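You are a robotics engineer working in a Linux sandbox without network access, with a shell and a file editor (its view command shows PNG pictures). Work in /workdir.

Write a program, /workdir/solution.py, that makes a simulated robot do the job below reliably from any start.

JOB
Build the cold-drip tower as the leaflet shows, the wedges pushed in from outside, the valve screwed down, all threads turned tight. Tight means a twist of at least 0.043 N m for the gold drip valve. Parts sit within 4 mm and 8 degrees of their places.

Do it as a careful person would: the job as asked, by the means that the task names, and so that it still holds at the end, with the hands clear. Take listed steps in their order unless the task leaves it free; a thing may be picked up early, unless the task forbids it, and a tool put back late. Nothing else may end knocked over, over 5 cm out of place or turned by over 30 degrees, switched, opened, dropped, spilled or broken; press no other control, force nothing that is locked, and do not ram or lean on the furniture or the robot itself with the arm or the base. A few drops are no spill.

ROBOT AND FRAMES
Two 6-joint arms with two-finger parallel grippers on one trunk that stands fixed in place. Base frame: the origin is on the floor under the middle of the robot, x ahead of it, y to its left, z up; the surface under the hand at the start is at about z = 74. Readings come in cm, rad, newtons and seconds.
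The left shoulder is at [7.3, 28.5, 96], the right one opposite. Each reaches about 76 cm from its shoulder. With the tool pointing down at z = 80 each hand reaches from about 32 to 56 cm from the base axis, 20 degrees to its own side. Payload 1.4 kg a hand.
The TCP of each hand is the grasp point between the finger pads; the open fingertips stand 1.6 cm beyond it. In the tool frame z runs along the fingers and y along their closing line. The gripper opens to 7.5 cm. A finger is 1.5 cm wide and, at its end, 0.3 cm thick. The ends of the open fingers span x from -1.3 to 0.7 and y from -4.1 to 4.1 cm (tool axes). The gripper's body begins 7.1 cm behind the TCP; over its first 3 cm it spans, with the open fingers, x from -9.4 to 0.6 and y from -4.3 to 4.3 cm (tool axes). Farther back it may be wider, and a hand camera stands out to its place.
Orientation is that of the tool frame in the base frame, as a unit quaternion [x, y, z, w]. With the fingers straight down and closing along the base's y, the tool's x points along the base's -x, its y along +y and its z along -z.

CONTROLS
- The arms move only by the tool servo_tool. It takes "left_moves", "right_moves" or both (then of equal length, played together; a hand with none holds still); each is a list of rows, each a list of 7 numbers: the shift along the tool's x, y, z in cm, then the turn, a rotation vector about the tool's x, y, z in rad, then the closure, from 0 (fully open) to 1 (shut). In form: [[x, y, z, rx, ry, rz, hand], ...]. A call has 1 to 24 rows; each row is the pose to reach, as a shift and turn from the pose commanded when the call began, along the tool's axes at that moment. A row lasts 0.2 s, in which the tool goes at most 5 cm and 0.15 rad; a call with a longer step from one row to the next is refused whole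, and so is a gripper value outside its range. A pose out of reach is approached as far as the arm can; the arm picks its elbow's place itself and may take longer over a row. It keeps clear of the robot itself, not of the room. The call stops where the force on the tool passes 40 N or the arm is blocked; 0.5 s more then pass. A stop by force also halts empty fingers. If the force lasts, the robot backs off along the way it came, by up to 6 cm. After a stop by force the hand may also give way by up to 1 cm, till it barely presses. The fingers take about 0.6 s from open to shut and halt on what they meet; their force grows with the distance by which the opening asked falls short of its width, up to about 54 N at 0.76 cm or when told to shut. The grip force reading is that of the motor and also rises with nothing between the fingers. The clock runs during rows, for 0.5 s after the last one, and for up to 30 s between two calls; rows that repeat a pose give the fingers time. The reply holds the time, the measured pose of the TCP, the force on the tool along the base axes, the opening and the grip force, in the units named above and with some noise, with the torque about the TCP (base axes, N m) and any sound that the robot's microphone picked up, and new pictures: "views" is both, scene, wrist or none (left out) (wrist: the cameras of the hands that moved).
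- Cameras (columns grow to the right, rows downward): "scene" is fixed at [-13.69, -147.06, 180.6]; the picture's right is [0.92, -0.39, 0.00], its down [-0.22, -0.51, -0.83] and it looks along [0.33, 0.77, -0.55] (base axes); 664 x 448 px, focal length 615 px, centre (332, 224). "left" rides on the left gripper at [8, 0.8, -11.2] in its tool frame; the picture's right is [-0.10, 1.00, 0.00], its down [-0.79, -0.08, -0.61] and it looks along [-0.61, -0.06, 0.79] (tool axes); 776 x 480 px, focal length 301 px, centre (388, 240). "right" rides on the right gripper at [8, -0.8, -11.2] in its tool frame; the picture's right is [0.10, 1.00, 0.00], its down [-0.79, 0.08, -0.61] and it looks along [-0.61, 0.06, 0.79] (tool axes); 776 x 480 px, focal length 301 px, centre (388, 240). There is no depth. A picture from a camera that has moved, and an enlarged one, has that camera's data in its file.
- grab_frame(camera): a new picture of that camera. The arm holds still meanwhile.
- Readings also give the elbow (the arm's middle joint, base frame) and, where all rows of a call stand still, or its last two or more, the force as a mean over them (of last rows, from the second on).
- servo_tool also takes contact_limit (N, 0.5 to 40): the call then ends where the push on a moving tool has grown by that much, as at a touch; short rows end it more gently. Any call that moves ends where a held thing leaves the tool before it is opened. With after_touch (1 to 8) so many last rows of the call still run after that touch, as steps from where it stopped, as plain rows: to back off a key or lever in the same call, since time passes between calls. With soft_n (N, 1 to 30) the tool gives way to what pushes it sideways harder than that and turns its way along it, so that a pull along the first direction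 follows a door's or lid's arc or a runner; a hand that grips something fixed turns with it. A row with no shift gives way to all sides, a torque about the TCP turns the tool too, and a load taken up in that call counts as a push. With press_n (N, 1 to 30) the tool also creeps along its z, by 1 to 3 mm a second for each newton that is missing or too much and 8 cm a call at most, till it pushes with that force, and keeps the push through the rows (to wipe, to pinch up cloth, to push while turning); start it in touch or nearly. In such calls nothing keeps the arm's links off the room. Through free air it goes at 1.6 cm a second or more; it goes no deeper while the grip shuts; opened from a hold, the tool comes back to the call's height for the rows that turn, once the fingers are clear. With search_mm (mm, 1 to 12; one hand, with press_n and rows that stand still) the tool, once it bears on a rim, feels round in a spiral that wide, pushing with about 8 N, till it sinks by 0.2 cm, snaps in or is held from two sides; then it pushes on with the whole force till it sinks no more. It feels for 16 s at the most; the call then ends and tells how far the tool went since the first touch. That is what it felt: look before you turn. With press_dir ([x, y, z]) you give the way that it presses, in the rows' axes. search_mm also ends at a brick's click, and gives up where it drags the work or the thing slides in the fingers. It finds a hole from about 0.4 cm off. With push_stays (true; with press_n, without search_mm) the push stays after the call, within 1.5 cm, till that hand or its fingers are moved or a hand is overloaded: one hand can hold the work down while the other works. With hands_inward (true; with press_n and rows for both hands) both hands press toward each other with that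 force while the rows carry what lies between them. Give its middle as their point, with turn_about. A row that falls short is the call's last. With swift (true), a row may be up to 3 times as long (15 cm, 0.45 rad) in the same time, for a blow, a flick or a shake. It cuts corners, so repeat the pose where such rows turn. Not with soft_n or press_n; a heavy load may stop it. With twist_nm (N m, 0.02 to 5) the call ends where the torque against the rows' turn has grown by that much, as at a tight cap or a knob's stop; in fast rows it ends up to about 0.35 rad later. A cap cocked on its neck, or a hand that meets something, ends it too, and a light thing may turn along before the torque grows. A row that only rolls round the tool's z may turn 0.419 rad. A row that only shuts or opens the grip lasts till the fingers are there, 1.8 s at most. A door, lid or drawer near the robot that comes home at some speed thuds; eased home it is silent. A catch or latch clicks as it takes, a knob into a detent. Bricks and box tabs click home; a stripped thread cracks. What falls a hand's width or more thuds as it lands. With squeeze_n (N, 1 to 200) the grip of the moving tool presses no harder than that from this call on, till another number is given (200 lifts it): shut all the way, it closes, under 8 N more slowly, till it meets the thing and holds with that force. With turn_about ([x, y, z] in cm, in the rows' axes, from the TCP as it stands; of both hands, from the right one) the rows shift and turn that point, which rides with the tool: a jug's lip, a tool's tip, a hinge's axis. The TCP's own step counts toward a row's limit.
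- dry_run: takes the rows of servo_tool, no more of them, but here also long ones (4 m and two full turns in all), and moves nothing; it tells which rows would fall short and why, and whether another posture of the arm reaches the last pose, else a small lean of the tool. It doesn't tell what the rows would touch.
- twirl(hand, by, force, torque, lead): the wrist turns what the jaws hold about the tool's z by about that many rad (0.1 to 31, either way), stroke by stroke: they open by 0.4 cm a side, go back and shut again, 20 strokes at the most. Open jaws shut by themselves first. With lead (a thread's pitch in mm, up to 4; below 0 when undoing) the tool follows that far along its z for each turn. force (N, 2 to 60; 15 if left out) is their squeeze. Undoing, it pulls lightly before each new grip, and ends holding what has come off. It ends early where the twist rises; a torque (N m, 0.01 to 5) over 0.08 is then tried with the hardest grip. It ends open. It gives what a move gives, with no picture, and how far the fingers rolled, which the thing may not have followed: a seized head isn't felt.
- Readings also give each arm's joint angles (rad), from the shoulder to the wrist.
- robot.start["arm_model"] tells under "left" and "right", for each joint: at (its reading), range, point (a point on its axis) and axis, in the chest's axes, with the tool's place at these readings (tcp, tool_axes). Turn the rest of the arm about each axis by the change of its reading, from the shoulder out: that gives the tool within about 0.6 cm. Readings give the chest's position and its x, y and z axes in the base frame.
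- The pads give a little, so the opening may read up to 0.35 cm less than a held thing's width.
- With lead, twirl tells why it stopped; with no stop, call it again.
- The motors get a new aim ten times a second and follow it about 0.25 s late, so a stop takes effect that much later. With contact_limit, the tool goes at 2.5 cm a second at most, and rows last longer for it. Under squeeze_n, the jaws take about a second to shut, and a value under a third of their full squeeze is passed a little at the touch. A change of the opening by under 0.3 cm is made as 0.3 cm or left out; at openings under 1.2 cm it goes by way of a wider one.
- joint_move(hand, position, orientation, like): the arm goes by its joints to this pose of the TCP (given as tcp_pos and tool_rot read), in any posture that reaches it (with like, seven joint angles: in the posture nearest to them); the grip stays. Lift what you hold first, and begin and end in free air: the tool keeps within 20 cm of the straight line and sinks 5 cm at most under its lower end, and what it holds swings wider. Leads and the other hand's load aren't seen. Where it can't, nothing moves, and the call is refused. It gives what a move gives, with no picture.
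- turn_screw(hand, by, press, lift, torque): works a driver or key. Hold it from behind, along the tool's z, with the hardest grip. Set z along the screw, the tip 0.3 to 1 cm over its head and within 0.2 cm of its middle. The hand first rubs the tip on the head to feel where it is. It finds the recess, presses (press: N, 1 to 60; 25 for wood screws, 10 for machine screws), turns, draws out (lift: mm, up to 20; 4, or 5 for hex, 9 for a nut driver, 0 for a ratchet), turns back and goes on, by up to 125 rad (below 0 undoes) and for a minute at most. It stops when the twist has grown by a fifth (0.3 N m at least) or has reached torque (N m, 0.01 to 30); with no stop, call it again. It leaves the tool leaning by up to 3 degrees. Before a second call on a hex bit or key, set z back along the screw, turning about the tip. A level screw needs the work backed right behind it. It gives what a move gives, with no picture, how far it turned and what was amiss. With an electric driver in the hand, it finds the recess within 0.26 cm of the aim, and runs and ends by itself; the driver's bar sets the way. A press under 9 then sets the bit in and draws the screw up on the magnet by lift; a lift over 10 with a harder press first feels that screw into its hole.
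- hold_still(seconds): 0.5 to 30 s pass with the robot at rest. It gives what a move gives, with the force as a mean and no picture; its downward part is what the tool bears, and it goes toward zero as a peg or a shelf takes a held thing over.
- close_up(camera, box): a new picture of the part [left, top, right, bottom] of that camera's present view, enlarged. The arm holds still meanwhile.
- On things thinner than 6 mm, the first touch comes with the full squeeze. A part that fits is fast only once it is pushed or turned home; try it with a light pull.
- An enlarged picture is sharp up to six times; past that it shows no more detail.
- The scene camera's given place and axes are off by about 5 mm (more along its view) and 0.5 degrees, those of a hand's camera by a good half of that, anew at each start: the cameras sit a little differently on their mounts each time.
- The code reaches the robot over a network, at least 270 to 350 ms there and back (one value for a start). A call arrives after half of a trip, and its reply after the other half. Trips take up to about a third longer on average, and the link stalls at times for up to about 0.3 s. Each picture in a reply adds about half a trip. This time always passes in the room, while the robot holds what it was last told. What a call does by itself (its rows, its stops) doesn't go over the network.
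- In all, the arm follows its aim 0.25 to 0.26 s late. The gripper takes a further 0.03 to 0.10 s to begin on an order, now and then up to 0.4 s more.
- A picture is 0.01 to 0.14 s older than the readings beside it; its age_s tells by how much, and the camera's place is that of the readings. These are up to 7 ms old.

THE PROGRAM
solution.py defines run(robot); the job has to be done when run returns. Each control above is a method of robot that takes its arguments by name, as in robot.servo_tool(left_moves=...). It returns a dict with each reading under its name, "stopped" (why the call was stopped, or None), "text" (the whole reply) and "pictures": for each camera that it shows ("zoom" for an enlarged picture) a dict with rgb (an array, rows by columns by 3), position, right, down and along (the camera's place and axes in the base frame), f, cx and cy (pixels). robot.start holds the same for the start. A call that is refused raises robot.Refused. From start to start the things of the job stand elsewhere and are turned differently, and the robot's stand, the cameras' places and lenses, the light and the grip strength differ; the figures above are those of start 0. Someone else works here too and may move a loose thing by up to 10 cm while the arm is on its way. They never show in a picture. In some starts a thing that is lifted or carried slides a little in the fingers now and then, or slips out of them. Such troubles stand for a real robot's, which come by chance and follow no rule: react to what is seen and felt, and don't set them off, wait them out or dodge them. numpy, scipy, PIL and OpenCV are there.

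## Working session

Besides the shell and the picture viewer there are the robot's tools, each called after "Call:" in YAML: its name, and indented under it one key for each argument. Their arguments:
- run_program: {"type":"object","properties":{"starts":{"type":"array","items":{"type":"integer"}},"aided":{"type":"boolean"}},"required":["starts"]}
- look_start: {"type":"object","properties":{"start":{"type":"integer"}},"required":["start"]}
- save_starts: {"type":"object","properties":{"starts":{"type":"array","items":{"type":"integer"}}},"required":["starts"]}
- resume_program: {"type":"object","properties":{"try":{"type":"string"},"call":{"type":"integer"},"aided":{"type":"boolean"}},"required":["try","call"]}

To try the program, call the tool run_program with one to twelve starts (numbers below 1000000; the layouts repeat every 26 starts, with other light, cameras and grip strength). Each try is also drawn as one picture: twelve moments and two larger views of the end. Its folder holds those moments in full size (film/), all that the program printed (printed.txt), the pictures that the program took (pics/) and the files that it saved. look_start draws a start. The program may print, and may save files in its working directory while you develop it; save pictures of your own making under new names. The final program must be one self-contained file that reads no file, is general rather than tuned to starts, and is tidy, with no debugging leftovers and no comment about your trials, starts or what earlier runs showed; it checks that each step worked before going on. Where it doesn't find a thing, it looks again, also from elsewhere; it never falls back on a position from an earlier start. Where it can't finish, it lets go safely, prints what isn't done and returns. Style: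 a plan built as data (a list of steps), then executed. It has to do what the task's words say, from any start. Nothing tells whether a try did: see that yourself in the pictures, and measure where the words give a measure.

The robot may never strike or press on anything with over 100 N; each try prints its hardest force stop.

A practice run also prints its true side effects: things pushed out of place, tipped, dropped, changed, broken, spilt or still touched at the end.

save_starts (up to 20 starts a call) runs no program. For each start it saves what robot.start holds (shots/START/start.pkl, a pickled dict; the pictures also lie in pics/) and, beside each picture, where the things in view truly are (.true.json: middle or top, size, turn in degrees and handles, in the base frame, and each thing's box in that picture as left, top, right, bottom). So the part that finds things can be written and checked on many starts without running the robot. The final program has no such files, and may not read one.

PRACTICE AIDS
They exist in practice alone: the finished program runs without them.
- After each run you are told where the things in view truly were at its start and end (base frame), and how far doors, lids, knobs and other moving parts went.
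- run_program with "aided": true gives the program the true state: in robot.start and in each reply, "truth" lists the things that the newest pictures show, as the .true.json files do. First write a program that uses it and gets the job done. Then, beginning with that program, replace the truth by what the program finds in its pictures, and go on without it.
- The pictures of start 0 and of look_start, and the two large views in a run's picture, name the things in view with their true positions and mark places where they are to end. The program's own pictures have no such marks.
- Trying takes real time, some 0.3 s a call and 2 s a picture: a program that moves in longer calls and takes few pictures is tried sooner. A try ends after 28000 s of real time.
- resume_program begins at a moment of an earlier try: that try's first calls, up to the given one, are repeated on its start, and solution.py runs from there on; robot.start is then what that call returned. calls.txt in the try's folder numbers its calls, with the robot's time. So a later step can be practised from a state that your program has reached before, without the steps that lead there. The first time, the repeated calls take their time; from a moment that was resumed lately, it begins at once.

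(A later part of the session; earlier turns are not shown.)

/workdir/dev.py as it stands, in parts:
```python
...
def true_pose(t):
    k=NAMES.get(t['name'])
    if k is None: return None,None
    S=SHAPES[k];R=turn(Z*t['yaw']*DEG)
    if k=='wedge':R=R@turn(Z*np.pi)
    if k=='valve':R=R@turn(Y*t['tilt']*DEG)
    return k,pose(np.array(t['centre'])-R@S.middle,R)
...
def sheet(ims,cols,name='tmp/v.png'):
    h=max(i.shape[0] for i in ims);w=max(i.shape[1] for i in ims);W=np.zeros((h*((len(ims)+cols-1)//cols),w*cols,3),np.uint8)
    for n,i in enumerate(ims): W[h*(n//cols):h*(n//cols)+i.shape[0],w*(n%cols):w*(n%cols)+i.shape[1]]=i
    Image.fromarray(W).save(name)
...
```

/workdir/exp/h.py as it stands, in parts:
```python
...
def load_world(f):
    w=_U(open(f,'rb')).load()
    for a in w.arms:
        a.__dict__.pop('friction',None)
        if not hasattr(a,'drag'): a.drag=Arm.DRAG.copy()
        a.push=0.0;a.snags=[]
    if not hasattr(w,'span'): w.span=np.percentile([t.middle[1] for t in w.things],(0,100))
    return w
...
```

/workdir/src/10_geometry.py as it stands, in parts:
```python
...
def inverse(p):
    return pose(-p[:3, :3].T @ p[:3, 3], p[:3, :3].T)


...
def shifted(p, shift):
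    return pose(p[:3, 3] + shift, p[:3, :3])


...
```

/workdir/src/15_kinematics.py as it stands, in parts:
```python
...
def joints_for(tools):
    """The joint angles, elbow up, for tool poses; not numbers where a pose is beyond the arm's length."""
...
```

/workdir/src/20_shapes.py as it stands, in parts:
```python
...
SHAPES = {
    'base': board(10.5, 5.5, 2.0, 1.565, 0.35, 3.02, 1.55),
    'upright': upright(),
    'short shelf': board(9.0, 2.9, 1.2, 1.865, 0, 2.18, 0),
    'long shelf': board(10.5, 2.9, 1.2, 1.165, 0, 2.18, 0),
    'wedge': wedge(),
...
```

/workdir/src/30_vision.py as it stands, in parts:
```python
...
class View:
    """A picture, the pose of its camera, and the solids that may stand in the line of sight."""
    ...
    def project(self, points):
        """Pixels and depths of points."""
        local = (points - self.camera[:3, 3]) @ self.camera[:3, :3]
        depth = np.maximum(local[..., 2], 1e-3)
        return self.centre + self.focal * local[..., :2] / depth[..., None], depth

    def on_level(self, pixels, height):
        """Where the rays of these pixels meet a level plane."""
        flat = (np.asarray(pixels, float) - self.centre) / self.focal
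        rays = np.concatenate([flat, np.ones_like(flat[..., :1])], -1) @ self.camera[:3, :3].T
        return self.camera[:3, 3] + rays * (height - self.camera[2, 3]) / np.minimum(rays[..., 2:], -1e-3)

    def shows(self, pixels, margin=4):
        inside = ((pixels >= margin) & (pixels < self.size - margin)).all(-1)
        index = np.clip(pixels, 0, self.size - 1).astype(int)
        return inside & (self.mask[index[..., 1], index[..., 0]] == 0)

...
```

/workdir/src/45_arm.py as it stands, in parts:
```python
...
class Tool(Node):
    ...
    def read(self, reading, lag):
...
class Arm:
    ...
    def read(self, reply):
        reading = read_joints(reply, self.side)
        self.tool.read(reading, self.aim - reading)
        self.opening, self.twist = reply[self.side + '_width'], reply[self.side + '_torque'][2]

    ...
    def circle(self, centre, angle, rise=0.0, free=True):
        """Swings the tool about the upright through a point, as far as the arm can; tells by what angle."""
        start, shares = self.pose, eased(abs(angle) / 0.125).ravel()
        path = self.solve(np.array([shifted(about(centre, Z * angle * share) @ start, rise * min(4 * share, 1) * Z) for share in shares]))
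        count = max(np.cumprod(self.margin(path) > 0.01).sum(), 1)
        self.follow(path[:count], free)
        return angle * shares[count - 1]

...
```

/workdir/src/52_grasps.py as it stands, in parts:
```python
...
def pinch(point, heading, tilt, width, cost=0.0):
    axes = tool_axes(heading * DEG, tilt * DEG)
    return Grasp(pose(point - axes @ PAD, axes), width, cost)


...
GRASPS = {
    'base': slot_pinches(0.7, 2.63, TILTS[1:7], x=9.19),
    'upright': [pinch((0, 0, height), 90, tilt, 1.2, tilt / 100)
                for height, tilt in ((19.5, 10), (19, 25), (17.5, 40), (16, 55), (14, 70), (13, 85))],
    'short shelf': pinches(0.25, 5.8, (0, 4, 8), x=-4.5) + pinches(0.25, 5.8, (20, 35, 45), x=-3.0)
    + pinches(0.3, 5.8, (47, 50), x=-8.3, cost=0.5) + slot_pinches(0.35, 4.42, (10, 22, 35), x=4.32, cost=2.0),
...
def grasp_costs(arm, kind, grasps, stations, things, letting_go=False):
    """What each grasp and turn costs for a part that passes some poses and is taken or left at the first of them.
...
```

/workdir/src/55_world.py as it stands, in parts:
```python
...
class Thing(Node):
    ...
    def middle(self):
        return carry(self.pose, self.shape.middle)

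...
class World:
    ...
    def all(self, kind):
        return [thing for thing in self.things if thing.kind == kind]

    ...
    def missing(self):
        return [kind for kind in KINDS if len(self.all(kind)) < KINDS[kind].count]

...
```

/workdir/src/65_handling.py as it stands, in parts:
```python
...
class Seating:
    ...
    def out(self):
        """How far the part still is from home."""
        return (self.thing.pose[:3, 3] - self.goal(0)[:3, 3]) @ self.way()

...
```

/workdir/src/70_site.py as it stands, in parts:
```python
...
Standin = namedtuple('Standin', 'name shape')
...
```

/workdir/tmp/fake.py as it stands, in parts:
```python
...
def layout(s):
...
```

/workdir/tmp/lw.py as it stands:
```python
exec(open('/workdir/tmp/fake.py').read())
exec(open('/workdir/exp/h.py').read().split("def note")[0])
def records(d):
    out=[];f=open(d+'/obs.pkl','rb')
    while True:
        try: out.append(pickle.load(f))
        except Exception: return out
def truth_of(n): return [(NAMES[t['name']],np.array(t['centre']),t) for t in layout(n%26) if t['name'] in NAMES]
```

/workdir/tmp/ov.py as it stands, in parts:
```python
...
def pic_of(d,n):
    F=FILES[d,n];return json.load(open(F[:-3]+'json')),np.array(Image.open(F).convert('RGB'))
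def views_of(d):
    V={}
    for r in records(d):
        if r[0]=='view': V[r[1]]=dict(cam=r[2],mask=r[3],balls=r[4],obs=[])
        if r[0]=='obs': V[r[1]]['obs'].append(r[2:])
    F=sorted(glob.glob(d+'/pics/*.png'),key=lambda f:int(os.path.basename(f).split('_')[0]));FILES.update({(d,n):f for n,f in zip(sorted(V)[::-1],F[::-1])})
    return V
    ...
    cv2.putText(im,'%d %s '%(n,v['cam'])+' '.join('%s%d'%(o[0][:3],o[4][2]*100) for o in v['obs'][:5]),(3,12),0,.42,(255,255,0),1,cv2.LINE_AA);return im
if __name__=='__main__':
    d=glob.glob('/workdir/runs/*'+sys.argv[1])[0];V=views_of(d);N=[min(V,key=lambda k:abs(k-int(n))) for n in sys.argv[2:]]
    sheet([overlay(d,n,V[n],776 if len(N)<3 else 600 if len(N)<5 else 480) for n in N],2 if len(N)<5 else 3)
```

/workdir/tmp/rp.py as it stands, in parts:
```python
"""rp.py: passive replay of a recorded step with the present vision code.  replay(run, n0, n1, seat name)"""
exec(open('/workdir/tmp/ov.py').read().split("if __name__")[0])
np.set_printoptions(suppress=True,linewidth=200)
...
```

View /workdir/tmp/v.png

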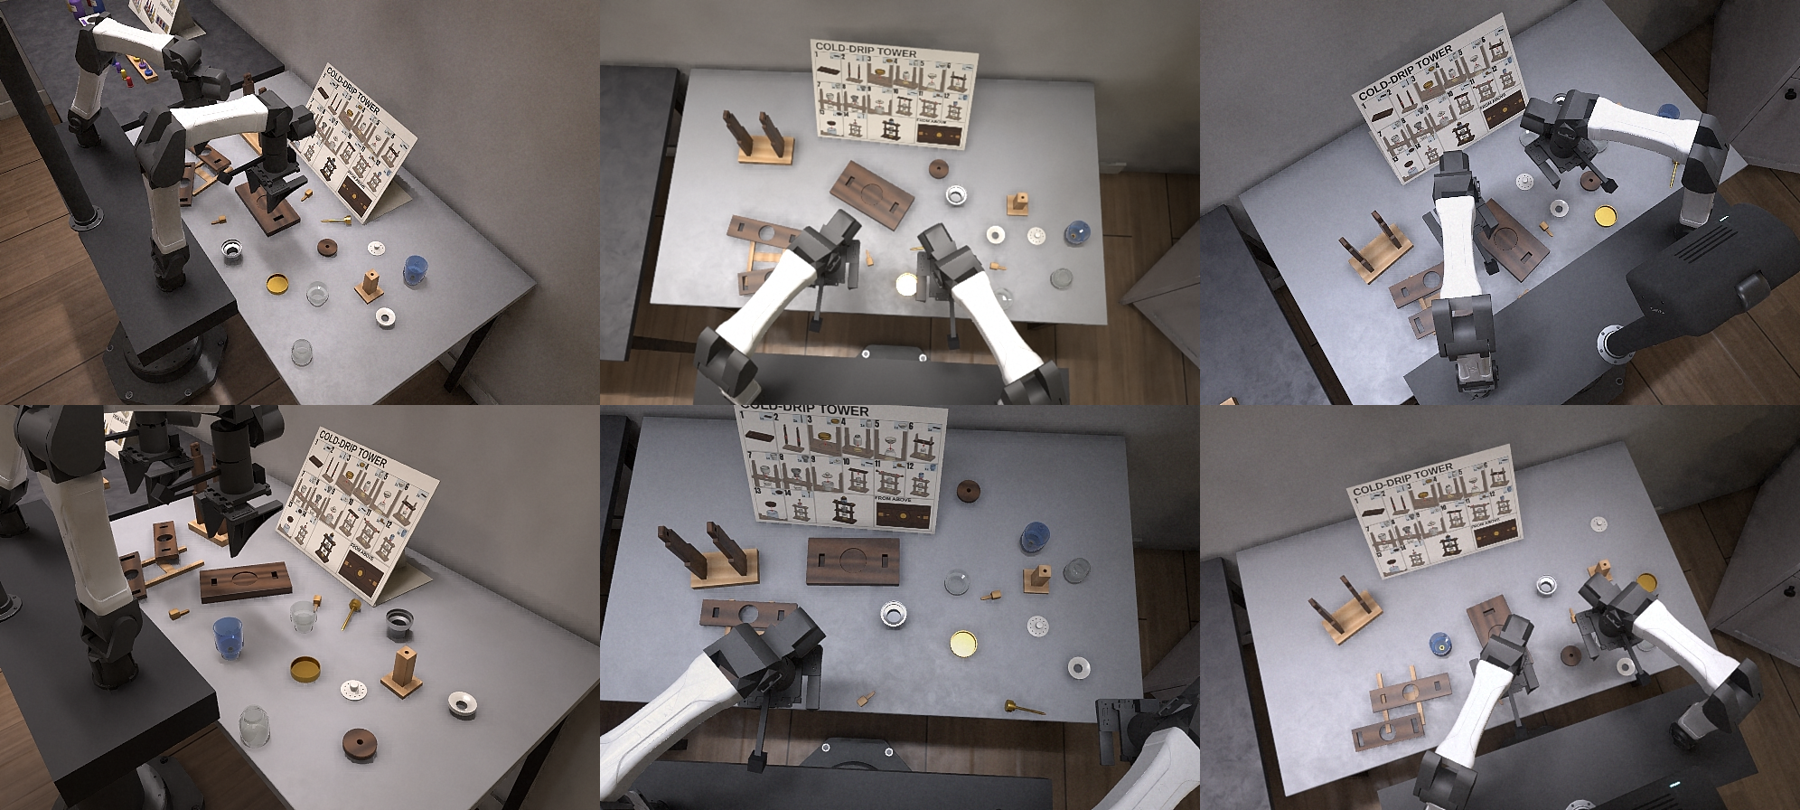

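```bash
cd /workdir && cat > tmp/q1.py <<'E'
exec(open('/workdir/tmp/lw.py').read())
w=load_world('tmp/W/3.pkl')
for n in range(20):
    T=truth_of(n);out=[]
    P={}
    for k,c,t in T:
        where=true_pose(t)[1];P[Standin(k+str(len(P)),SHAPES[k])]=(k,where,c)
    for s,(k,where,c) in P.items():
        things={o:v[1] for o,v in P.items() if o is not s}
        cost=min(grasp_costs(a,k,GRASPS[k],[where,shifted(where,3*Z)],things).min() for a in w.arms)
        if cost>2.5: out.append('%s(%.0f,%.0f) %.1f'%(k,c[0],c[1],cost))
    xs=[c[0] for k,c,t in T];ys=[c[1] for k,c,t in T]
    st=[t['centre'][:2] for t in layout(n) if 'valve rest' in t['name']]
    print(n,len(T),'x %.0f %.0f y %.0f %.0f'%(min(xs),max(xs),min(ys),max(ys)),st[:1],'wedges',[c[:2].round().tolist() for k,c,t in T if k=='wedge'],'; '.join(out))
for tilt in (30,40,45,50,55,60,70):
    r=[x for x in np.arange(60,90,.25) if np.isfinite(joints_for(inverse(w.right.nominal_shoulder)@pinch((x,-30,75.5),0,tilt,1).tool)).all()];print(tilt,r[-1:] ,end='; ')
E
python3 tmp/q1.py; sed -n 1,54p src/15_kinematics.py; grep -n "def tool_axes" -A6 src/10_geometry.py; grep -n "'lid'" src/20_shapes.py
```

```text
0 16 x 23 58 y -56 20 [] wedges [[30.0, 2.0], [29.0, -9.0]] 
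1 16 x 24 60 y -58 24 [] wedges [[30.0, -27.0], [38.0, -43.0]] 
2 16 x 28 63 y -54 28 [] wedges [[52.0, -33.0], [50.0, -18.0]] 
3 16 x 24 60 y -63 17 [] wedges [[27.0, -11.0], [54.0, -18.0]] 
4 16 x 29 61 y -49 36 [] wedges [[36.0, 18.0], [39.0, -12.0]] 
5 16 x 26 66 y -72 28 [] wedges [[58.0, -21.0], [38.0, -8.0]] 
6 16 x 36 69 y -44 43 [] wedges [[44.0, -13.0], [56.0, 17.0]] 
7 16 x 28 66 y -58 31 [] wedges [[33.0, -15.0], [58.0, -16.0]] 
8 16 x 32 72 y -49 41 [] wedges [[42.0, 6.0], [41.0, -29.0]] 
9 15 x 22 55 y -50 38 [] wedges [[28.0, -5.0]] valve(22,-43) 3.0
10 16 x 21 59 y -65 22 [] wedges [[26.0, -9.0], [52.0, -26.0]] 
11 16 x 30 80 y -53 31 [] wedges [[31.0, -7.0], [54.0, -34.0]] lid(80,-28) 216.6
12 16 x 26 70 y -26 54 [] wedges [[52.0, 36.0], [38.0, 15.0]] 
13 16 x 25 59 y -65 23 [] wedges [[26.0, -1.0], [49.0, -11.0]] 
14 16 x 26 74 y -40 34 [] wedges [[29.0, 8.0], [36.0, 9.0]] collar(74,-28) 8.0; valve(26,-40) 6.5
15 16 x 26 68 y -40 45 [] wedges [[45.0, -18.0], [30.0, 9.0]] 
16 16 x 26 64 y -52 21 [] wedges [[27.0, -6.0], [59.0, -24.0]] 
17 16 x 25 65 y -52 32 [] wedges [[36.0, 11.0], [44.0, 8.0]] 
18 16 x 24 65 y -61 26 [] wedges [[36.0, -5.0], [43.0, -8.0]] 
19 16 x 22 61 y -58 33 [] wedges [[42.0, -19.0], [22.0, -12.0]] short shelf(22,6) 13.9
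30 [np.float64(68.0)]; 40 [np.float64(72.0)]; 45 [np.float64(74.0)]; 50 [np.float64(75.75)]; 55 [np.float64(77.25)]; 60 [np.float64(78.75)]; 70 [np.float64(81.0)]; 

# ---------------------------------------------------------------- kinematics of an arm, from its shoulder

AXES = (2, 1, 1, 1, 0, 2)
LINKS = np.array([(0, 0, 0), (2.01, 0, 0), (0, 0, 26.4), (24.49, 0, 6.0), (0, 0, -7.38), (0, 0, 0)])
FLANGE = pose((-4.405, 0, -16.645), np.diag([-1.0, 1.0, -1.0]))
LOWEST = np.array([-2.5, -1.536, -1.536, -3.107, -1.536, -2.059])
HIGHEST = np.array([2.5, 2.059, 1.483, -0.035, 1.536, 2.059])


def chain(joints):
    """The frames of the six links and the tool, for each row of joint angles."""
    joints = np.reshape(joints, (-1, 6))
    frames = np.tile(np.eye(4), (len(joints), 7, 1, 1))
    frames[:, :6, :3, 3], frames[:, 6] = LINKS, FLANGE
    cosine, sine = np.cos(joints), np.sin(joints)
    for i, axis in enumerate(AXES):
        a, b = (axis + 1) % 3, (axis + 2) % 3
        frames[:, i, a, a] = frames[:, i, b, b] = cosine[:, i]
        frames[:, i, b, a], frames[:, i, a, b] = sine[:, i], -sine[:, i]
    for i in range(1, 7):
        frames[:, i] = frames[:, i - 1] @ frames[:, i]
    return frames


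def joints_for(tools):
    """The joint angles, elbow up, for tool poses; not numbers where a pose is beyond the arm's length."""
    wrist = tools @ inverse(FLANGE)
    bearing = np.arctan2(wrist[..., 1, 3], wrist[..., 0, 3])
    cosine, sine = np.cos(bearing)[..., None], np.sin(bearing)[..., None]
    onward = cosine * wrist[..., 0, :] + sine * wrist[..., 1, :]
    sideways = cosine * wrist[..., 1, :] - sine * wrist[..., 0, :]
    pitch = np.arctan2(onward[..., 2], wrist[..., 2, 2])
    out = onward[..., 3] - LINKS[4, 2] * np.sin(pitch) - LINKS[1, 0]
    up = wrist[..., 2, 3] - LINKS[4, 2] * np.cos(pitch)
    upper, lower, span = LINKS[2, 2], np.linalg.norm(LINKS[3]), np.hypot(out, up)
    with np.errstate(invalid='ignore'):
        shoulder = np.arctan2(out, up) - np.arccos((upper ** 2 + span ** 2 - lower ** 2) / (2 * upper * span))
        elbow = np.arccos((span ** 2 - upper ** 2 - lower ** 2) / (2 * upper * lower)) - np.arctan2(LINKS[3, 0], LINKS[3, 2])
    return np.stack([bearing, shoulder, elbow, pitch - shoulder - elbow, -np.arcsin(np.clip(sideways[..., 2], -1, 1)),
                     np.arctan2(sideways[..., 0], sideways[..., 1])], -1)


def jacobian(frames, point):
    """The nudge of the tool, about a point, for each joint's turn."""
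    axes = frames[range(6), :3, AXES]
    return np.hstack([cross(axes, point - frames[:6, :3, 3]), axes]).T


def read_joints(reply, side):
    sign = 1 if side == 'right' else -1
    raw = np.array(reply[side + '_joint angles'])[[0, 1, 3, 4, 5, 6]]
    return (raw - np.pi / 2 * np.array([0, 0, 1, 1, 1, 0])) * (sign, 1, 1, 1, -sign, -sign)
110:def tool_axes(heading, tilt):
111-    """Fingers that close level and point down, then tilted toward the heading."""
112-    return turn(Z * heading) @ turn(-Y * tilt) @ np.diag([-1.0, 1.0, -1.0])
203:    'lid': turned([(0.48, 0), (2.45, 0), (2.47, 0.72), (2.8, 0.72), (2.8, 1.63), (2.68, 1.75), (0.54, 1.75), (0.48, 1.65)], (4, 6)),
```

```bash
cd /workdir && cat > tmp/q2.py <<'E'
exec(open('/workdir/tmp/ov.py').read().split("if __name__")[0])
for run,spot in (('032_start9',None),('032_start3',(27,-11.3,74.9))):
    d='/workdir/runs/'+run;V=views_of(d);w=load_world(sorted(glob.glob(d+'/w_*'))[0]);last=int(os.path.basename(sorted(glob.glob(d+'/w_*'))[0])[2:6])
    if spot is None:
        p=json.load(open(d+'/pics/000_scene.json'));v=View({**p,'rgb':np.zeros((448,664,3))},w.scene.pose);spot=v.on_level((354,326),75.3);print('wedge?',spot)
    print(run,last,w.missing(),[t.middle.round(1).tolist() for t in w.all('wedge')]);ims=[]
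    for n in sorted(V):
        if n<=last and V[n]['obs']:
            p,im=pic_of(d,n);v=View({**p,'rgb':im},V[n]['obs'][-1][2]);v.mask=cv2.imdecode(V[n]['mask'],0);px,dep=v.project(np.array([spot]))
            if p['f']<320 and V[n]['cam']!='scene' and v.shows(px)[0] and dep[0]>1:
                im=im.copy();cv2.circle(im,tuple(px[0].astype(int).tolist()),28,(0,255,0),1);cv2.putText(im,'%s %d %s'%(run[-1],n,v.camera[:3,3].round()),(3,20),0,.7,(255,0,0),2);ims.append(cv2.resize(im,(480,297)))
    print(len(ims));ALL=globals().get('ALL',[])+ims[:3]
sheet(ALL,3)
E
python3 tmp/q2.py
```

```text
wedge? [18.375 10.142 75.3  ]
032_start9 156 ['wedge'] [[28.6, -5.4, 74.9]]
2
032_start3 106 [] [[53.7, -17.2, 74.9], [30.5, 68.7, 74.9]]
2
```

View /workdir/tmp/v.png

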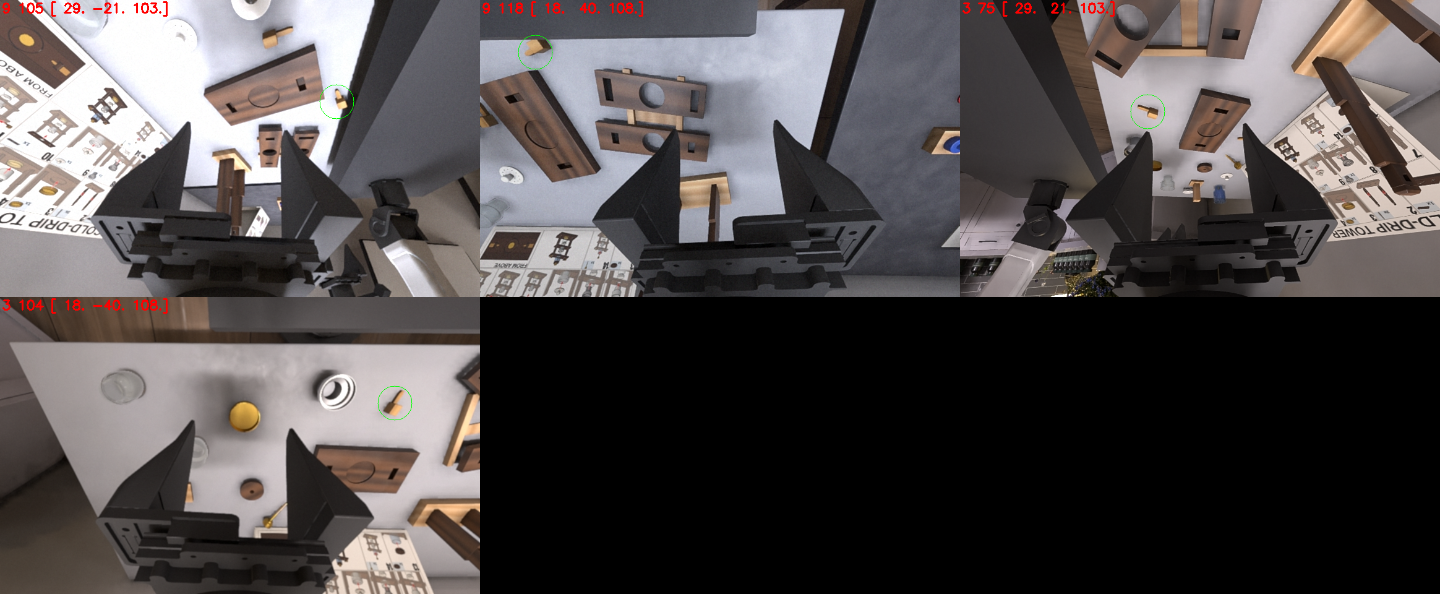

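```bash
cd /workdir && wc -l src/*.py && cat src/35_finding.py src/55_world.py
```

```text
   112 src/10_geometry.py
    54 src/15_kinematics.py
   211 src/20_shapes.py
   213 src/30_vision.py
   129 src/35_finding.py
   107 src/40_belief.py
   288 src/45_arm.py
   118 src/50_planning.py
   166 src/52_grasps.py
   243 src/55_world.py
    92 src/60_hands.py
   360 src/65_handling.py
    87 src/70_site.py
   122 src/75_jobs.py
    77 src/80_fasteners.py
    62 src/90_plan.py
  2441 total


# ---------------------------------------------------------------- finding things on the table

Kind = namedtuple('Kind', 'count stuff turns')
Kind.__doc__ = "How many there are, what they look made of, and how often they look the same in a full turn."
KINDS = {
    'leaflet': Kind(1, 'paper', 1), 'base': Kind(1, 'wood', 2), 'long shelf': Kind(1, 'wood', 2),
    'short shelf': Kind(1, 'wood', 2), 'rack': Kind(1, 'warm', 2), 'upright': Kind(2, 'wood', 2),
    'stand': Kind(1, 'warm', 4), 'blue glass': Kind(1, 'blue', 0), 'dish': Kind(1, 'gold', 0), 'lid': Kind(1, 'wood', 0),
    'rest': Kind(1, 'warm', 2), 'valve': Kind(1, 'warm', 1), 'wedge': Kind(2, 'warm', 1), 'collar': Kind(1, 'white', 0),
    'spreader': Kind(1, 'white', 0), 'basket': Kind(1, 'steel', 0), 'brewing glass': Kind(1, 'glass', 0),
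    'carafe': Kind(1, 'glass', 0),
}
LOOK_ALIKE = (('long shelf', 'short shelf'), ('lid', 'dish', 'basket', 'collar', 'spreader', 'brewing glass', 'carafe'))
TABLE_LOW, TABLE_HIGH = np.array([15, -80]), np.array([88, 66])
RACK_PITCH, KNOB = 9.0, 8.2
WHITE_MIDDLES = {'collar': 1.1, 'spreader': 2.0}
LEAST_SUPPORT = {'base': 0.65, 'long shelf': 0.68, 'short shelf': 0.68, 'rack': 0.6, 'blue glass': 0.42, 'brewing glass': 0.42, 'carafe': 0.42,
                 'basket': 0.5, 'wedge': 0.5, 'valve': 0.5, 'spreader': 0.5}


def resting(kind, x, y, yaw):
    """The pose of a thing that lies in its usual way with its middle over a spot."""
    lean, height = {'valve': (84 * DEG, 0.48), 'leaflet': (0.55, 0), 'upright': (0, 0.4),
                    'short shelf': (0, 0.7), 'long shelf': (0, 0.7)}.get(kind, (0, 0))
    rotation = turn(Z * yaw) @ turn(Y * lean)
    return pose((*((x, y) - (rotation @ SHAPES[kind].middle)[:2]), TABLE + height), rotation)


def resting_doubt(kind, where, shift=1.0, yaw=0.2):
    """How far a thing that rests on the table may be from its usual pose."""
    rise, lean = {'valve': (0.04, 0.07), 'leaflet': (1.5, 0.05), 'upright': (0.03, 0.006), 'short shelf': (0.6, 0.1),
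                  'long shelf': (0.6, 0.1)}.get(kind, (0.01, 0.002))
    pivot = where[:3, :3] @ (KNOB * Z if kind == 'valve' else SHAPES[kind].middle * (1, 1, 0))
    return doubt(shift, lean, rise, yaw if KINDS[kind].turns else 1e-3, pivot)


def readings(kind, where):
    """A pose, and for a wedge the three others that its head alone would allow."""
    return [about(carry(where, -X), Z * quarter * np.pi / 2) @ where for quarter in range(4 if kind == 'wedge' else 1)]


def ramp(values, low, high):
    return np.clip((values - low) / (high - low), 0, 1)


def stuffs(view):
    """For each kind of stuff, how much each pixel of the halved picture looks like it, judged against the table."""
    if 'stuffs' not in view.levels:
        red, green, blue = cv2.split(2 * np.log(view.level(2)))
        light, warmth = (red + green + blue) / 3, red - blue
        bare = (np.abs(warmth) < 0.22) & (view.mask[::2, ::2] == 0)
        bare &= light > np.percentile(np.append(light[bare], 0), 70) - 0.5
        for width in (0.1, 0.06, 0.04):
            sums = cv2.resize(np.dstack([light, warmth, 0 * light + 1]) * (bare[..., None] + np.float32(1e-4)), None, fx=0.125,
                              fy=0.125, interpolation=cv2.INTER_AREA)
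            sums = cv2.resize(cv2.GaussianBlur(sums, (0, 0), width * sums.shape[1]), light.shape[::-1])
            lighter, warmer = light - sums[..., 0] / sums[..., 2], warmth - sums[..., 1] / sums[..., 2]
            bare &= (np.abs(lighter) < 2.5 * width) & (np.abs(warmer) < 0.04 + width / 2)
        warm, cold = ramp(warmer, 0.05, 0.2), ramp(-warmer, 0.06, 0.2)
        plain = 1 - np.maximum(ramp(warmer, 0.12, 0.25), cold)
        view.levels['stuffs'] = {
            'table': plain * (1 - warm) * ramp(lighter, -0.45, -0.25) * ramp(lighter, 0.25, 0.12), 'warm': warm, 'blue': cold,
            'wood': np.maximum(warm, ramp(-lighter, 0.15, 0.4) * ramp(warmer, -0.03, 0.05)) * ramp(lighter, 0.05, -0.1),
            'gold': np.maximum(ramp(warmer, 0.3, 0.7), ramp(lighter, 0.1, 0.25)), 'white': plain * ramp(lighter, 0.03, 0.12),
            'steel': plain * ramp(np.abs(lighter), 0.08, 0.25), 'paper': 0 * cold + 1,
            'glass': plain * ramp(-lighter, 0.02, 0.08) * ramp(lighter, -0.7, -0.4)}
    return view.levels['stuffs']


def patches(view, shape, where, most=70):
    """Points, level with a thing's middle, that show inside its outline and in a ring around it."""
    middle = carry(where, shape.middle)
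    lens = {'rgb': np.zeros((64, 64, 3)), 'cx': 32.5, 'cy': 32.5}
    ray = middle - view.camera[:3, 3]
    lens['f'] = 30 * np.linalg.norm(ray) / (shape.radius + 1.3)
    sketch = View(lens, pose(view.camera[:3, 3], turn(swing(Z, unit(ray)))))
    for piece in shape.pieces:
        sketch.cover(carry(where, piece), sketch.mask)
    away = cv2.distanceTransform(1 - sketch.mask, cv2.DIST_L2, 3) * (shape.radius + 1.3) / 30
    found = [np.argwhere(part)[:, ::-1] for part in (away == 0, (away > 0.25) & (away < 1.3))]
    return [sketch.on_level(pixels[np.linspace(0, len(pixels) - 1, most).astype(int)], middle[2]) for pixels in found]


def sampled(view, stuff, points, taken, unknown):
    """How much the picture looks like a stuff at these points."""
    pixels = view.project(points)[0]
    columns, rows = np.moveaxis(np.clip(pixels, 0, view.size - 1).astype(int), -1, 0)
    known = (np.abs(pixels - view.size / 2) < view.size / 2).all(-1) & (taken[rows, columns] == 0)
    return np.where(known, stuffs(view)[stuff][rows // 2, columns // 2], unknown)


def likeness(view, kind, where, shifts, taken):
    """For each shift of a thing's pose, how much its inside looks like its stuff, and its surroundings like the table."""
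    inside, around = (points + shifts[:, None] for points in patches(view, SHAPES[kind], where))
    return sampled(view, KINDS[kind].stuff, inside, taken, 0.35).mean(1), sampled(view, 'table', around, taken, 0.5).mean(1)


def sightings(view, kind, taken, most=4):
    """The likeliest poses of a thing in a view, by its outline and colour; taken marks what is explained already."""
    shape, (_, stuff, turns) = SHAPES[kind], KINDS[kind]
    lying = resting(kind, 0, 0, 0)
    width, length = np.sort(np.abs(lying[:2, :3]) @ (shape.high - shape.low))
    step = {'rest': 0.6, 'valve': 0.4}.get(kind, np.clip(width / 7, 0.35, 1.0) if turns else 0.4)
    yaws = np.linspace(0, 2 * np.pi / turns, int(1.3 * length / step / turns), endpoint=False) if turns else [0.0]
    yaws = np.arange(-3, 4) * 0.05 if kind == 'leaflet' else yaws
    xs, ys = np.mgrid[TABLE_LOW[0]:TABLE_HIGH[0]:step, TABLE_LOW[1]:TABLE_HIGH[1]:step]
    spots = np.dstack([xs, ys, np.full(xs.shape, carry(lying, shape.middle)[2])])
    depth, window = view.project(spots)[1], (int(width / step) | 1,) * 2
    filled = cv2.blur(sampled(view, stuff, spots, taken, 0), window)
    around = cv2.blur(sampled(view, 'table', spots, taken, 0.4), np.multiply(window, 3))
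    spots = spots[(filled > (0.12 if kind == 'rest' else 0.3)) & (around > (0.45 if width < 3 else 0.2))
                  & (depth > 8) & (depth < view.focal * width / 5)]
    cells, found = np.floor(unit(spots - view.camera[:3, 3])[:, :2] * 3.5), [np.zeros((0, 4))]
    for cell in np.unique(cells, axis=0):
        there = spots[(cells == cell).all(1)]
        starts, shifts = [resting(kind, *there.mean(0)[:2], yaw) for yaw in yaws], there - there.mean(0)
        scores = np.array([np.prod(likeness(view, kind, start, shifts, taken), 0) for start in starts])
        if len(yaws) < 8 and turns < 2:
            scale = 2 ** int(np.clip(np.log2(0.9 * step * view.focal / view.project(there.mean(0))[1]), 0, 3))
            scores = np.sqrt(scores) * [1.4 * match(view, shape, start, shifts, scale) for start in starts]
        found.append(np.column_stack([scores.max(0), there[:, :2], np.take(yaws, scores.argmax(0))]))
    found, result = np.vstack(found), []
    while len(found) and len(result) < most and found[:, 0].max() > 0.25:
        best = found[found[:, 0].argmax()]
        result.append(resting(kind, *best[1:]))
        found = found[np.linalg.norm(found[:, 1:3] - best[1:3], axis=1) > max(width, length / 3) * 0.8]
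    return result


# ---------------------------------------------------------------- watching the table

def camera_pose(picture):
    axes = np.array([picture['right'], picture['down'], picture['along']]).T
    return pose(picture['position'], Rotation.from_matrix(axes).as_matrix())


class Camera(Node):
    def __init__(self, name, picture, belief, parent, local, covariance):
        super().__init__(belief, parent, local, covariance)
        self.name = name
        self.lens = {'rgb': np.zeros_like(picture['rgb']), **{key: picture[key] for key in ('f', 'cx', 'cy')}}


class Thing(Node):
    def __init__(self, belief, kind, where, covariance):
        super().__init__(belief, None, where, covariance)
        self.kind, self.shape = kind, SHAPES[kind]

    @property
    def middle(self):
        return carry(self.pose, self.shape.middle)

    @property
    def corners(self):
        return carry(self.pose, self.shape.corners)

    def surroundings(self, gap=1.5):
        return carry(self.pose, self.shape.corners + gap * np.sign(self.shape.corners - self.shape.middle))


class World:
    """The robot and the things around it, as far as they are known."""

    def __init__(self, robot):
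        self.robot, self.belief, self.things, self.placed = robot, Belief(), [], {}
        self.arms = self.left, self.right = [Arm(self, side, robot.start) for side in ('left', 'right')]
        self.last_seen, self.site, self.span, picture = {}, None, (-30, 30), robot.start['pictures']['scene']
        self.scene = Camera('scene', picture, self.belief, None, camera_pose(picture), doubt(0.7, 0.008))

    def call(self, control, **arguments):
        reply = getattr(self.robot, control)(**arguments)
        for arm in self.arms if 'left_joint angles' in reply else ():
            arm.read(reply)
        return reply

    def other(self, arm):
        return self.left if arm is self.right else self.right

    def all(self, kind):
        return [thing for thing in self.things if thing.kind == kind]

    def poses(self):
        return {name: thing.pose for name, thing in self.placed.items()}

    def forget(self, thing):
        self.things.remove(thing)
        self.last_seen[thing.kind] = thing.middle

    def missing(self):
        return [kind for kind in KINDS if len(self.all(kind)) < KINDS[kind].count]

    def view(self, camera, picture):
        """A view with the robot's own parts marked as standing in the way."""
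        for arm in self.arms:
            if arm.camera is camera:
                arm.read_picture(picture)
        view = View(picture, camera.pose)
        view.source = camera
        for arm in self.arms:
            if arm.camera is camera:
                pieces = [[*FINGER_BACK[:2], *FINGER_PAD[:3], (-2.6, 0, -1.125)],
                          [*FINGER_BACK[1:], (0.65, 0, -7), (-9.9, 0, -5.1), (-9.9, 2.3, -7), (-2.6, 0, -1.125)]]
                for half in [half for piece in pieces for half in np.split(both_fingers(piece, arm.opening), 2)]:
                    view.cover(carry(arm.pose, half), view.mask)
                view.cover(carry(arm.pose, list(itertools.product((-9.6, 0.9), (-5.2, 5.2), (-5.9, -14)))), view.mask)
                view.mask = cv2.dilate(view.mask, np.ones((5 + 2 * int(view.focal / 300),) * 2, np.uint8))
            else:
                centres, radii = arm.balls(arm.joints)
                view.balls = np.vstack([view.balls, np.column_stack([centres[0], np.maximum(radii, 0.3) + 0.1])])
        return view

    def picture(self, camera, points=None, most=4.0):
        """A new view, enlarged on these points."""
        whole = View(camera.lens, camera.pose)
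        pixels = np.clip(whole.project(points)[0] if points is not None else [(0, 0), whole.size], 0, whole.size)
        share = np.clip(((pixels.max(0) - pixels.min(0) + 16) / whole.size).max(), 1 / most, 1)
        if share > 0.85:
            return self.view(camera, self.call('grab_frame', camera=camera.name)['pictures'][camera.name])
        corner = np.clip((pixels.max(0) + pixels.min(0) - share * whole.size) / 2, 0, (1 - share) * whole.size)
        return self.close_up(camera, [*corner, *(corner + share * whole.size)])

    def close_up(self, camera, part):
        return self.view(camera, self.call('close_up', camera=camera.name, box=[int(value) for value in part])['pictures']['zoom'])

    def fit(self, view, shape, where, covariance, ignored=None):
        """Fits a shape whose pose, as the view's camera sees it, has this covariance."""
        view.camera = view.source.pose
        view.solids = [(thing.shape, thing.pose) for thing in self.things if thing is not ignored]
        ray = unit(carry(where, shape.middle) - view.camera[:3, 3])
        slopes = np.array([np.hstack([np.eye(3), -skew(offset)]) for offset in shape.corners @ where[:3, :3].T])
        slopes = (np.eye(3) - np.outer(ray, ray)) @ slopes
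        reach = 2.2 * np.sqrt(np.trace(slopes @ covariance @ slopes.swapaxes(1, 2), axis1=1, axis2=2).mean())
        prior = np.linalg.inv(covariance + 1e-8 * np.eye(6))
        if reach < 0.7:
            return fit_pose(view, shape, where, prior, reach / 2), prior
        span = 0 if shape.round and lean_of(where) < 0.5 else min(int(np.sqrt(covariance[5, 5]) * shape.radius * 4), 6)
        return search(view, shape, where, prior, min(reach, 8.0), np.arange(-span, span + 1) * 0.45 / shape.radius), prior

    def observe(self, view, thing, leeway=1.0):
        """Corrects the belief by a thing's edges.  Tells whether it was seen, or None if it is out of sight."""
        where = thing.pose
        slope = thing.slope(where[:3, 3]) - view.source.slope(where[:3, 3])
        expected = slope @ self.belief.covariance @ slope.T
        moved = leeway ** 2 * doubt(0.12, 0.012, pivot=thing.middle - where[:3, 3])
        fit, prior = self.fit(view, thing.shape, where, expected + moved, thing)
        if fit.length < (2 if fit.share > 0.1 else 6):
            return None
        if fit.support < (0.4 if thing.shape.clear or thing.kind == 'basket' else 0.5) + 0.06 * (leeway > 2):
            return False
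        pull = (fit.information + prior) @ difference(fit.pose, where)
        tight = expected @ np.linalg.inv(np.eye(6) + fit.information @ expected)
        if pull @ (np.linalg.inv(fit.information + prior) - tight) @ pull > 20:
            thing.loosen(moved)
            if isinstance(thing.parent, Thing):
                thing.parent.loosen(leeway ** 2 * doubt(0.12, 1e-3, rise=1e-3, yaw=0.012))
        self.belief.update(slope, fit.information, pull)
        return True

    def follow(self, view, thing, leeways=(1, 3, 7)):
        """Observes a thing that may have moved, with more and more leeway."""
        return next((seen for seen in (self.observe(view, thing, leeway) for leeway in leeways) if seen is not False), False)

    def misread(self, view, thing):
        """Whether a loose thing fits a view clearly better if it points another way."""
        first, *others = (self.fit(view, thing.shape, start, resting_doubt(thing.kind, start, 0.2, 0.05), thing)[0]
                          for start in readings(thing.kind, thing.pose))
        return any(fit.support > first.support + 0.1 and fit.support * fit.length > 1.1 * first.support * first.length for fit in others)

    def landmarks(self, view, most=8, besides=()):
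        """Corrects the belief by the solid things that show best in a view; tells whether most were where they should be."""
        def shown(thing):
            pixels, depth = view.project(carry(thing.pose, thing.shape.points[::8]))
            return view.shows(pixels).sum() / depth.mean() * (3 if thing.kind == 'base' else 1)

        plain = [thing for thing in self.things if not thing.shape.clear and thing.kind != 'leaflet' and thing not in besides]
        seen = [self.observe(view, thing) for thing in sorted(filter(shown, plain), key=shown, reverse=True)[:most]]
        return seen.count(False) <= max(seen.count(True), 1)

    def find_fingers(self, arm):
        """Calibrates a hand camera's mount by the outline of the fingers."""
        lines = [pair for line in (FINGER_BACK[:3], FINGER_PAD) for pair in zip(line, line[1:])] + [(FINGER_BACK[0], FINGER_PAD[0])]
        shape = Shape([box(-1, 1, 1, -1, 1)], lines=both_fingers(lines, arm.opening), clear=True)
        view = self.picture(arm.camera, carry(arm.pose, list(itertools.product((0.65,), (-6, 6), (2.5, -4)))))
        view.mask[:], view.balls, where = 0, view.balls[:0], arm.pose
        prior = np.linalg.inv(arm.tool.doubt_from(arm.camera, where[:3, 3]))
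        fit = search(view, shape, where, prior, 1.2)
        if fit.support > 0.6:
            slope = arm.tool.slope(where[:3, 3]) - arm.camera.slope(where[:3, 3])
            self.belief.update(slope, fit.information, (fit.information + prior) @ difference(fit.pose, where))
        return fit.support > 0.6

    def explained(self, view):
        """A mask of what the robot and the known things cover in a view."""
        taken = view.mask.copy()
        for thing in self.things:
            for piece in thing.shape.pieces:
                view.cover(carry(thing.pose, piece), taken)
        pixels, depths = view.project(view.balls[:, :3])
        for pixel, depth, radius in zip(pixels, depths, view.balls[:, 3]):
            if depth > 2 * radius:
                cv2.circle(taken, np.clip(pixel, -2e4, 2e4).astype(int).tolist(), int(radius * view.focal / depth), 1, -1)
        return cv2.dilate(taken, np.ones((3, 3), np.uint8))

    def try_kind(self, view, kind, where, shift):
        """Fits a kind of thing near a resting pose; tells the fit and how much speaks for it, 0 if it is not there."""
        shape, slope = SHAPES[kind], view.source.slope(where[:3, 3])
        covariance = np.diag(np.diag(slope @ self.belief.covariance @ slope.T) * (0, 0, 1, 1, 1, 0))
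        fit = self.fit(view, shape, where, covariance + resting_doubt(kind, where, shift, shift / shape.radius))[0]
        inside, around = likeness(view, kind, fit.pose, np.zeros((1, 3)), self.explained(view))
        plausible = inside[0] > (0.2 if shape.clear else 0.38) and around[0] > (0.75 if kind == 'wedge' else 0.45)
        plausible = (plausible or shape.radius > 7 and fit.support > 0.72) and fit.share > 0.45
        if KINDS[kind].stuff == 'white':
            middle = sampled(view, 'white', carry(fit.pose, WHITE_MIDDLES[kind] * Z), view.mask, 0)
            plausible = plausible and (middle > 0.5) == (kind == 'spreader')
        plausible = plausible and fit.support > LEAST_SUPPORT.get(kind, 0.55) and self.vacant(kind, fit.pose)
        return fit, (fit.support - 0.4) * fit.length * plausible

    def guesses(self, view, kind):
        if kind == 'upright':
            return [resting(kind, *carry(rack.pose, side * RACK_PITCH / 2 * X)[:2], yaw_of(rack.pose))
                    for rack in self.all('rack') for side in (-1, 1)]
        return sightings(view, kind, self.explained(view))

    def scan(self, view, kinds):
        """Looks for missing things in a view and confirms each by a close picture."""
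        for kind in [kind for kind in kinds if kind in self.missing()]:
            shape = SHAPES[kind]
            view.camera, view.solids = view.source.pose, []
            for guess in self.guesses(view, kind):
                if kind in self.missing() and self.vacant(kind, guess):
                    fit = self.try_kind(view, kind, guess, 0.5)[0]
                    if fit.support > LEAST_SUPPORT.get(kind, 0.55) - 0.15 and fit.share > 0.25:
                        around = carry(fit.pose, shape.corners + 1.5 * np.sign(shape.corners - shape.middle))
                        self.confirm(self.picture(view.source, around, 6.0), kind, fit.pose)

    def vacant(self, kind, where):
        """Whether no known thing fills the place."""
        inner = carry(where, SHAPES[kind].hull)
        return all((thing.shape.distance(carry(inverse(thing.pose), inner)) < -0.3).mean() < 0.15 and
                   np.linalg.norm(thing.middle - carry(where, SHAPES[kind].middle)) > (0.5 if 'rest' in (kind, thing.kind) else 2.5)
                   for thing in self.things)

    def confirm(self, view, kind, where):
        """Takes a sighting in, as the kind of thing that fits the view best."""
        pixel = view.project(carry(where, SHAPES[kind].middle))[0]
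        options = []
        for rival in next((group for group in LOOK_ALIKE if kind in group), [kind]):
            spot = view.on_level(pixel, carry(resting(rival, 0, 0, 0), SHAPES[rival].middle)[2])
            for start in readings(rival, resting(rival, *spot[:2], yaw_of(where))):
                options.append((rival, *self.try_kind(view, rival, start, 0.3 if rival == kind else 0.6)))
        kind, fit, merit = max(options, key=lambda option: option[2])
        if merit > 0 and kind in self.missing():
            usual = resting(kind, *carry(fit.pose, SHAPES[kind].middle)[:2], yaw_of(fit.pose))
            thing = Thing(self.belief, kind, usual, resting_doubt(kind, usual, 4.0))
            slope = thing.slope(usual[:3, 3]) - view.source.slope(usual[:3, 3])
            self.belief.update(slope, fit.information, fit.information @ difference(fit.pose, usual))
            self.things.append(thing)

    def search_with(self, camera):
        """Scans all that a camera sees: the whole picture, then, for small things, its parts."""
        whole = self.picture(camera)
        self.landmarks(whole)
        self.scan(whole, KINDS)
        for corner in itertools.product((0, 0.32, 0.64), repeat=2):
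            small = [kind for kind in self.missing() if SHAPES[kind].radius < 7]
            pixels = (corner + np.mgrid[0:0.36:6j, 0:0.36:6j].reshape(2, -1).T) * (whole.size - 1)
            spots = whole.on_level(pixels, TABLE)[:, :2]
            useful = ((spots > TABLE_LOW) & (spots < TABLE_HIGH)).all(1) & whole.shows(pixels, 0)
            if small and useful.mean() > 0.2:
                self.scan(self.close_up(camera, [*pixels[0], *pixels[-1]]), small)
```

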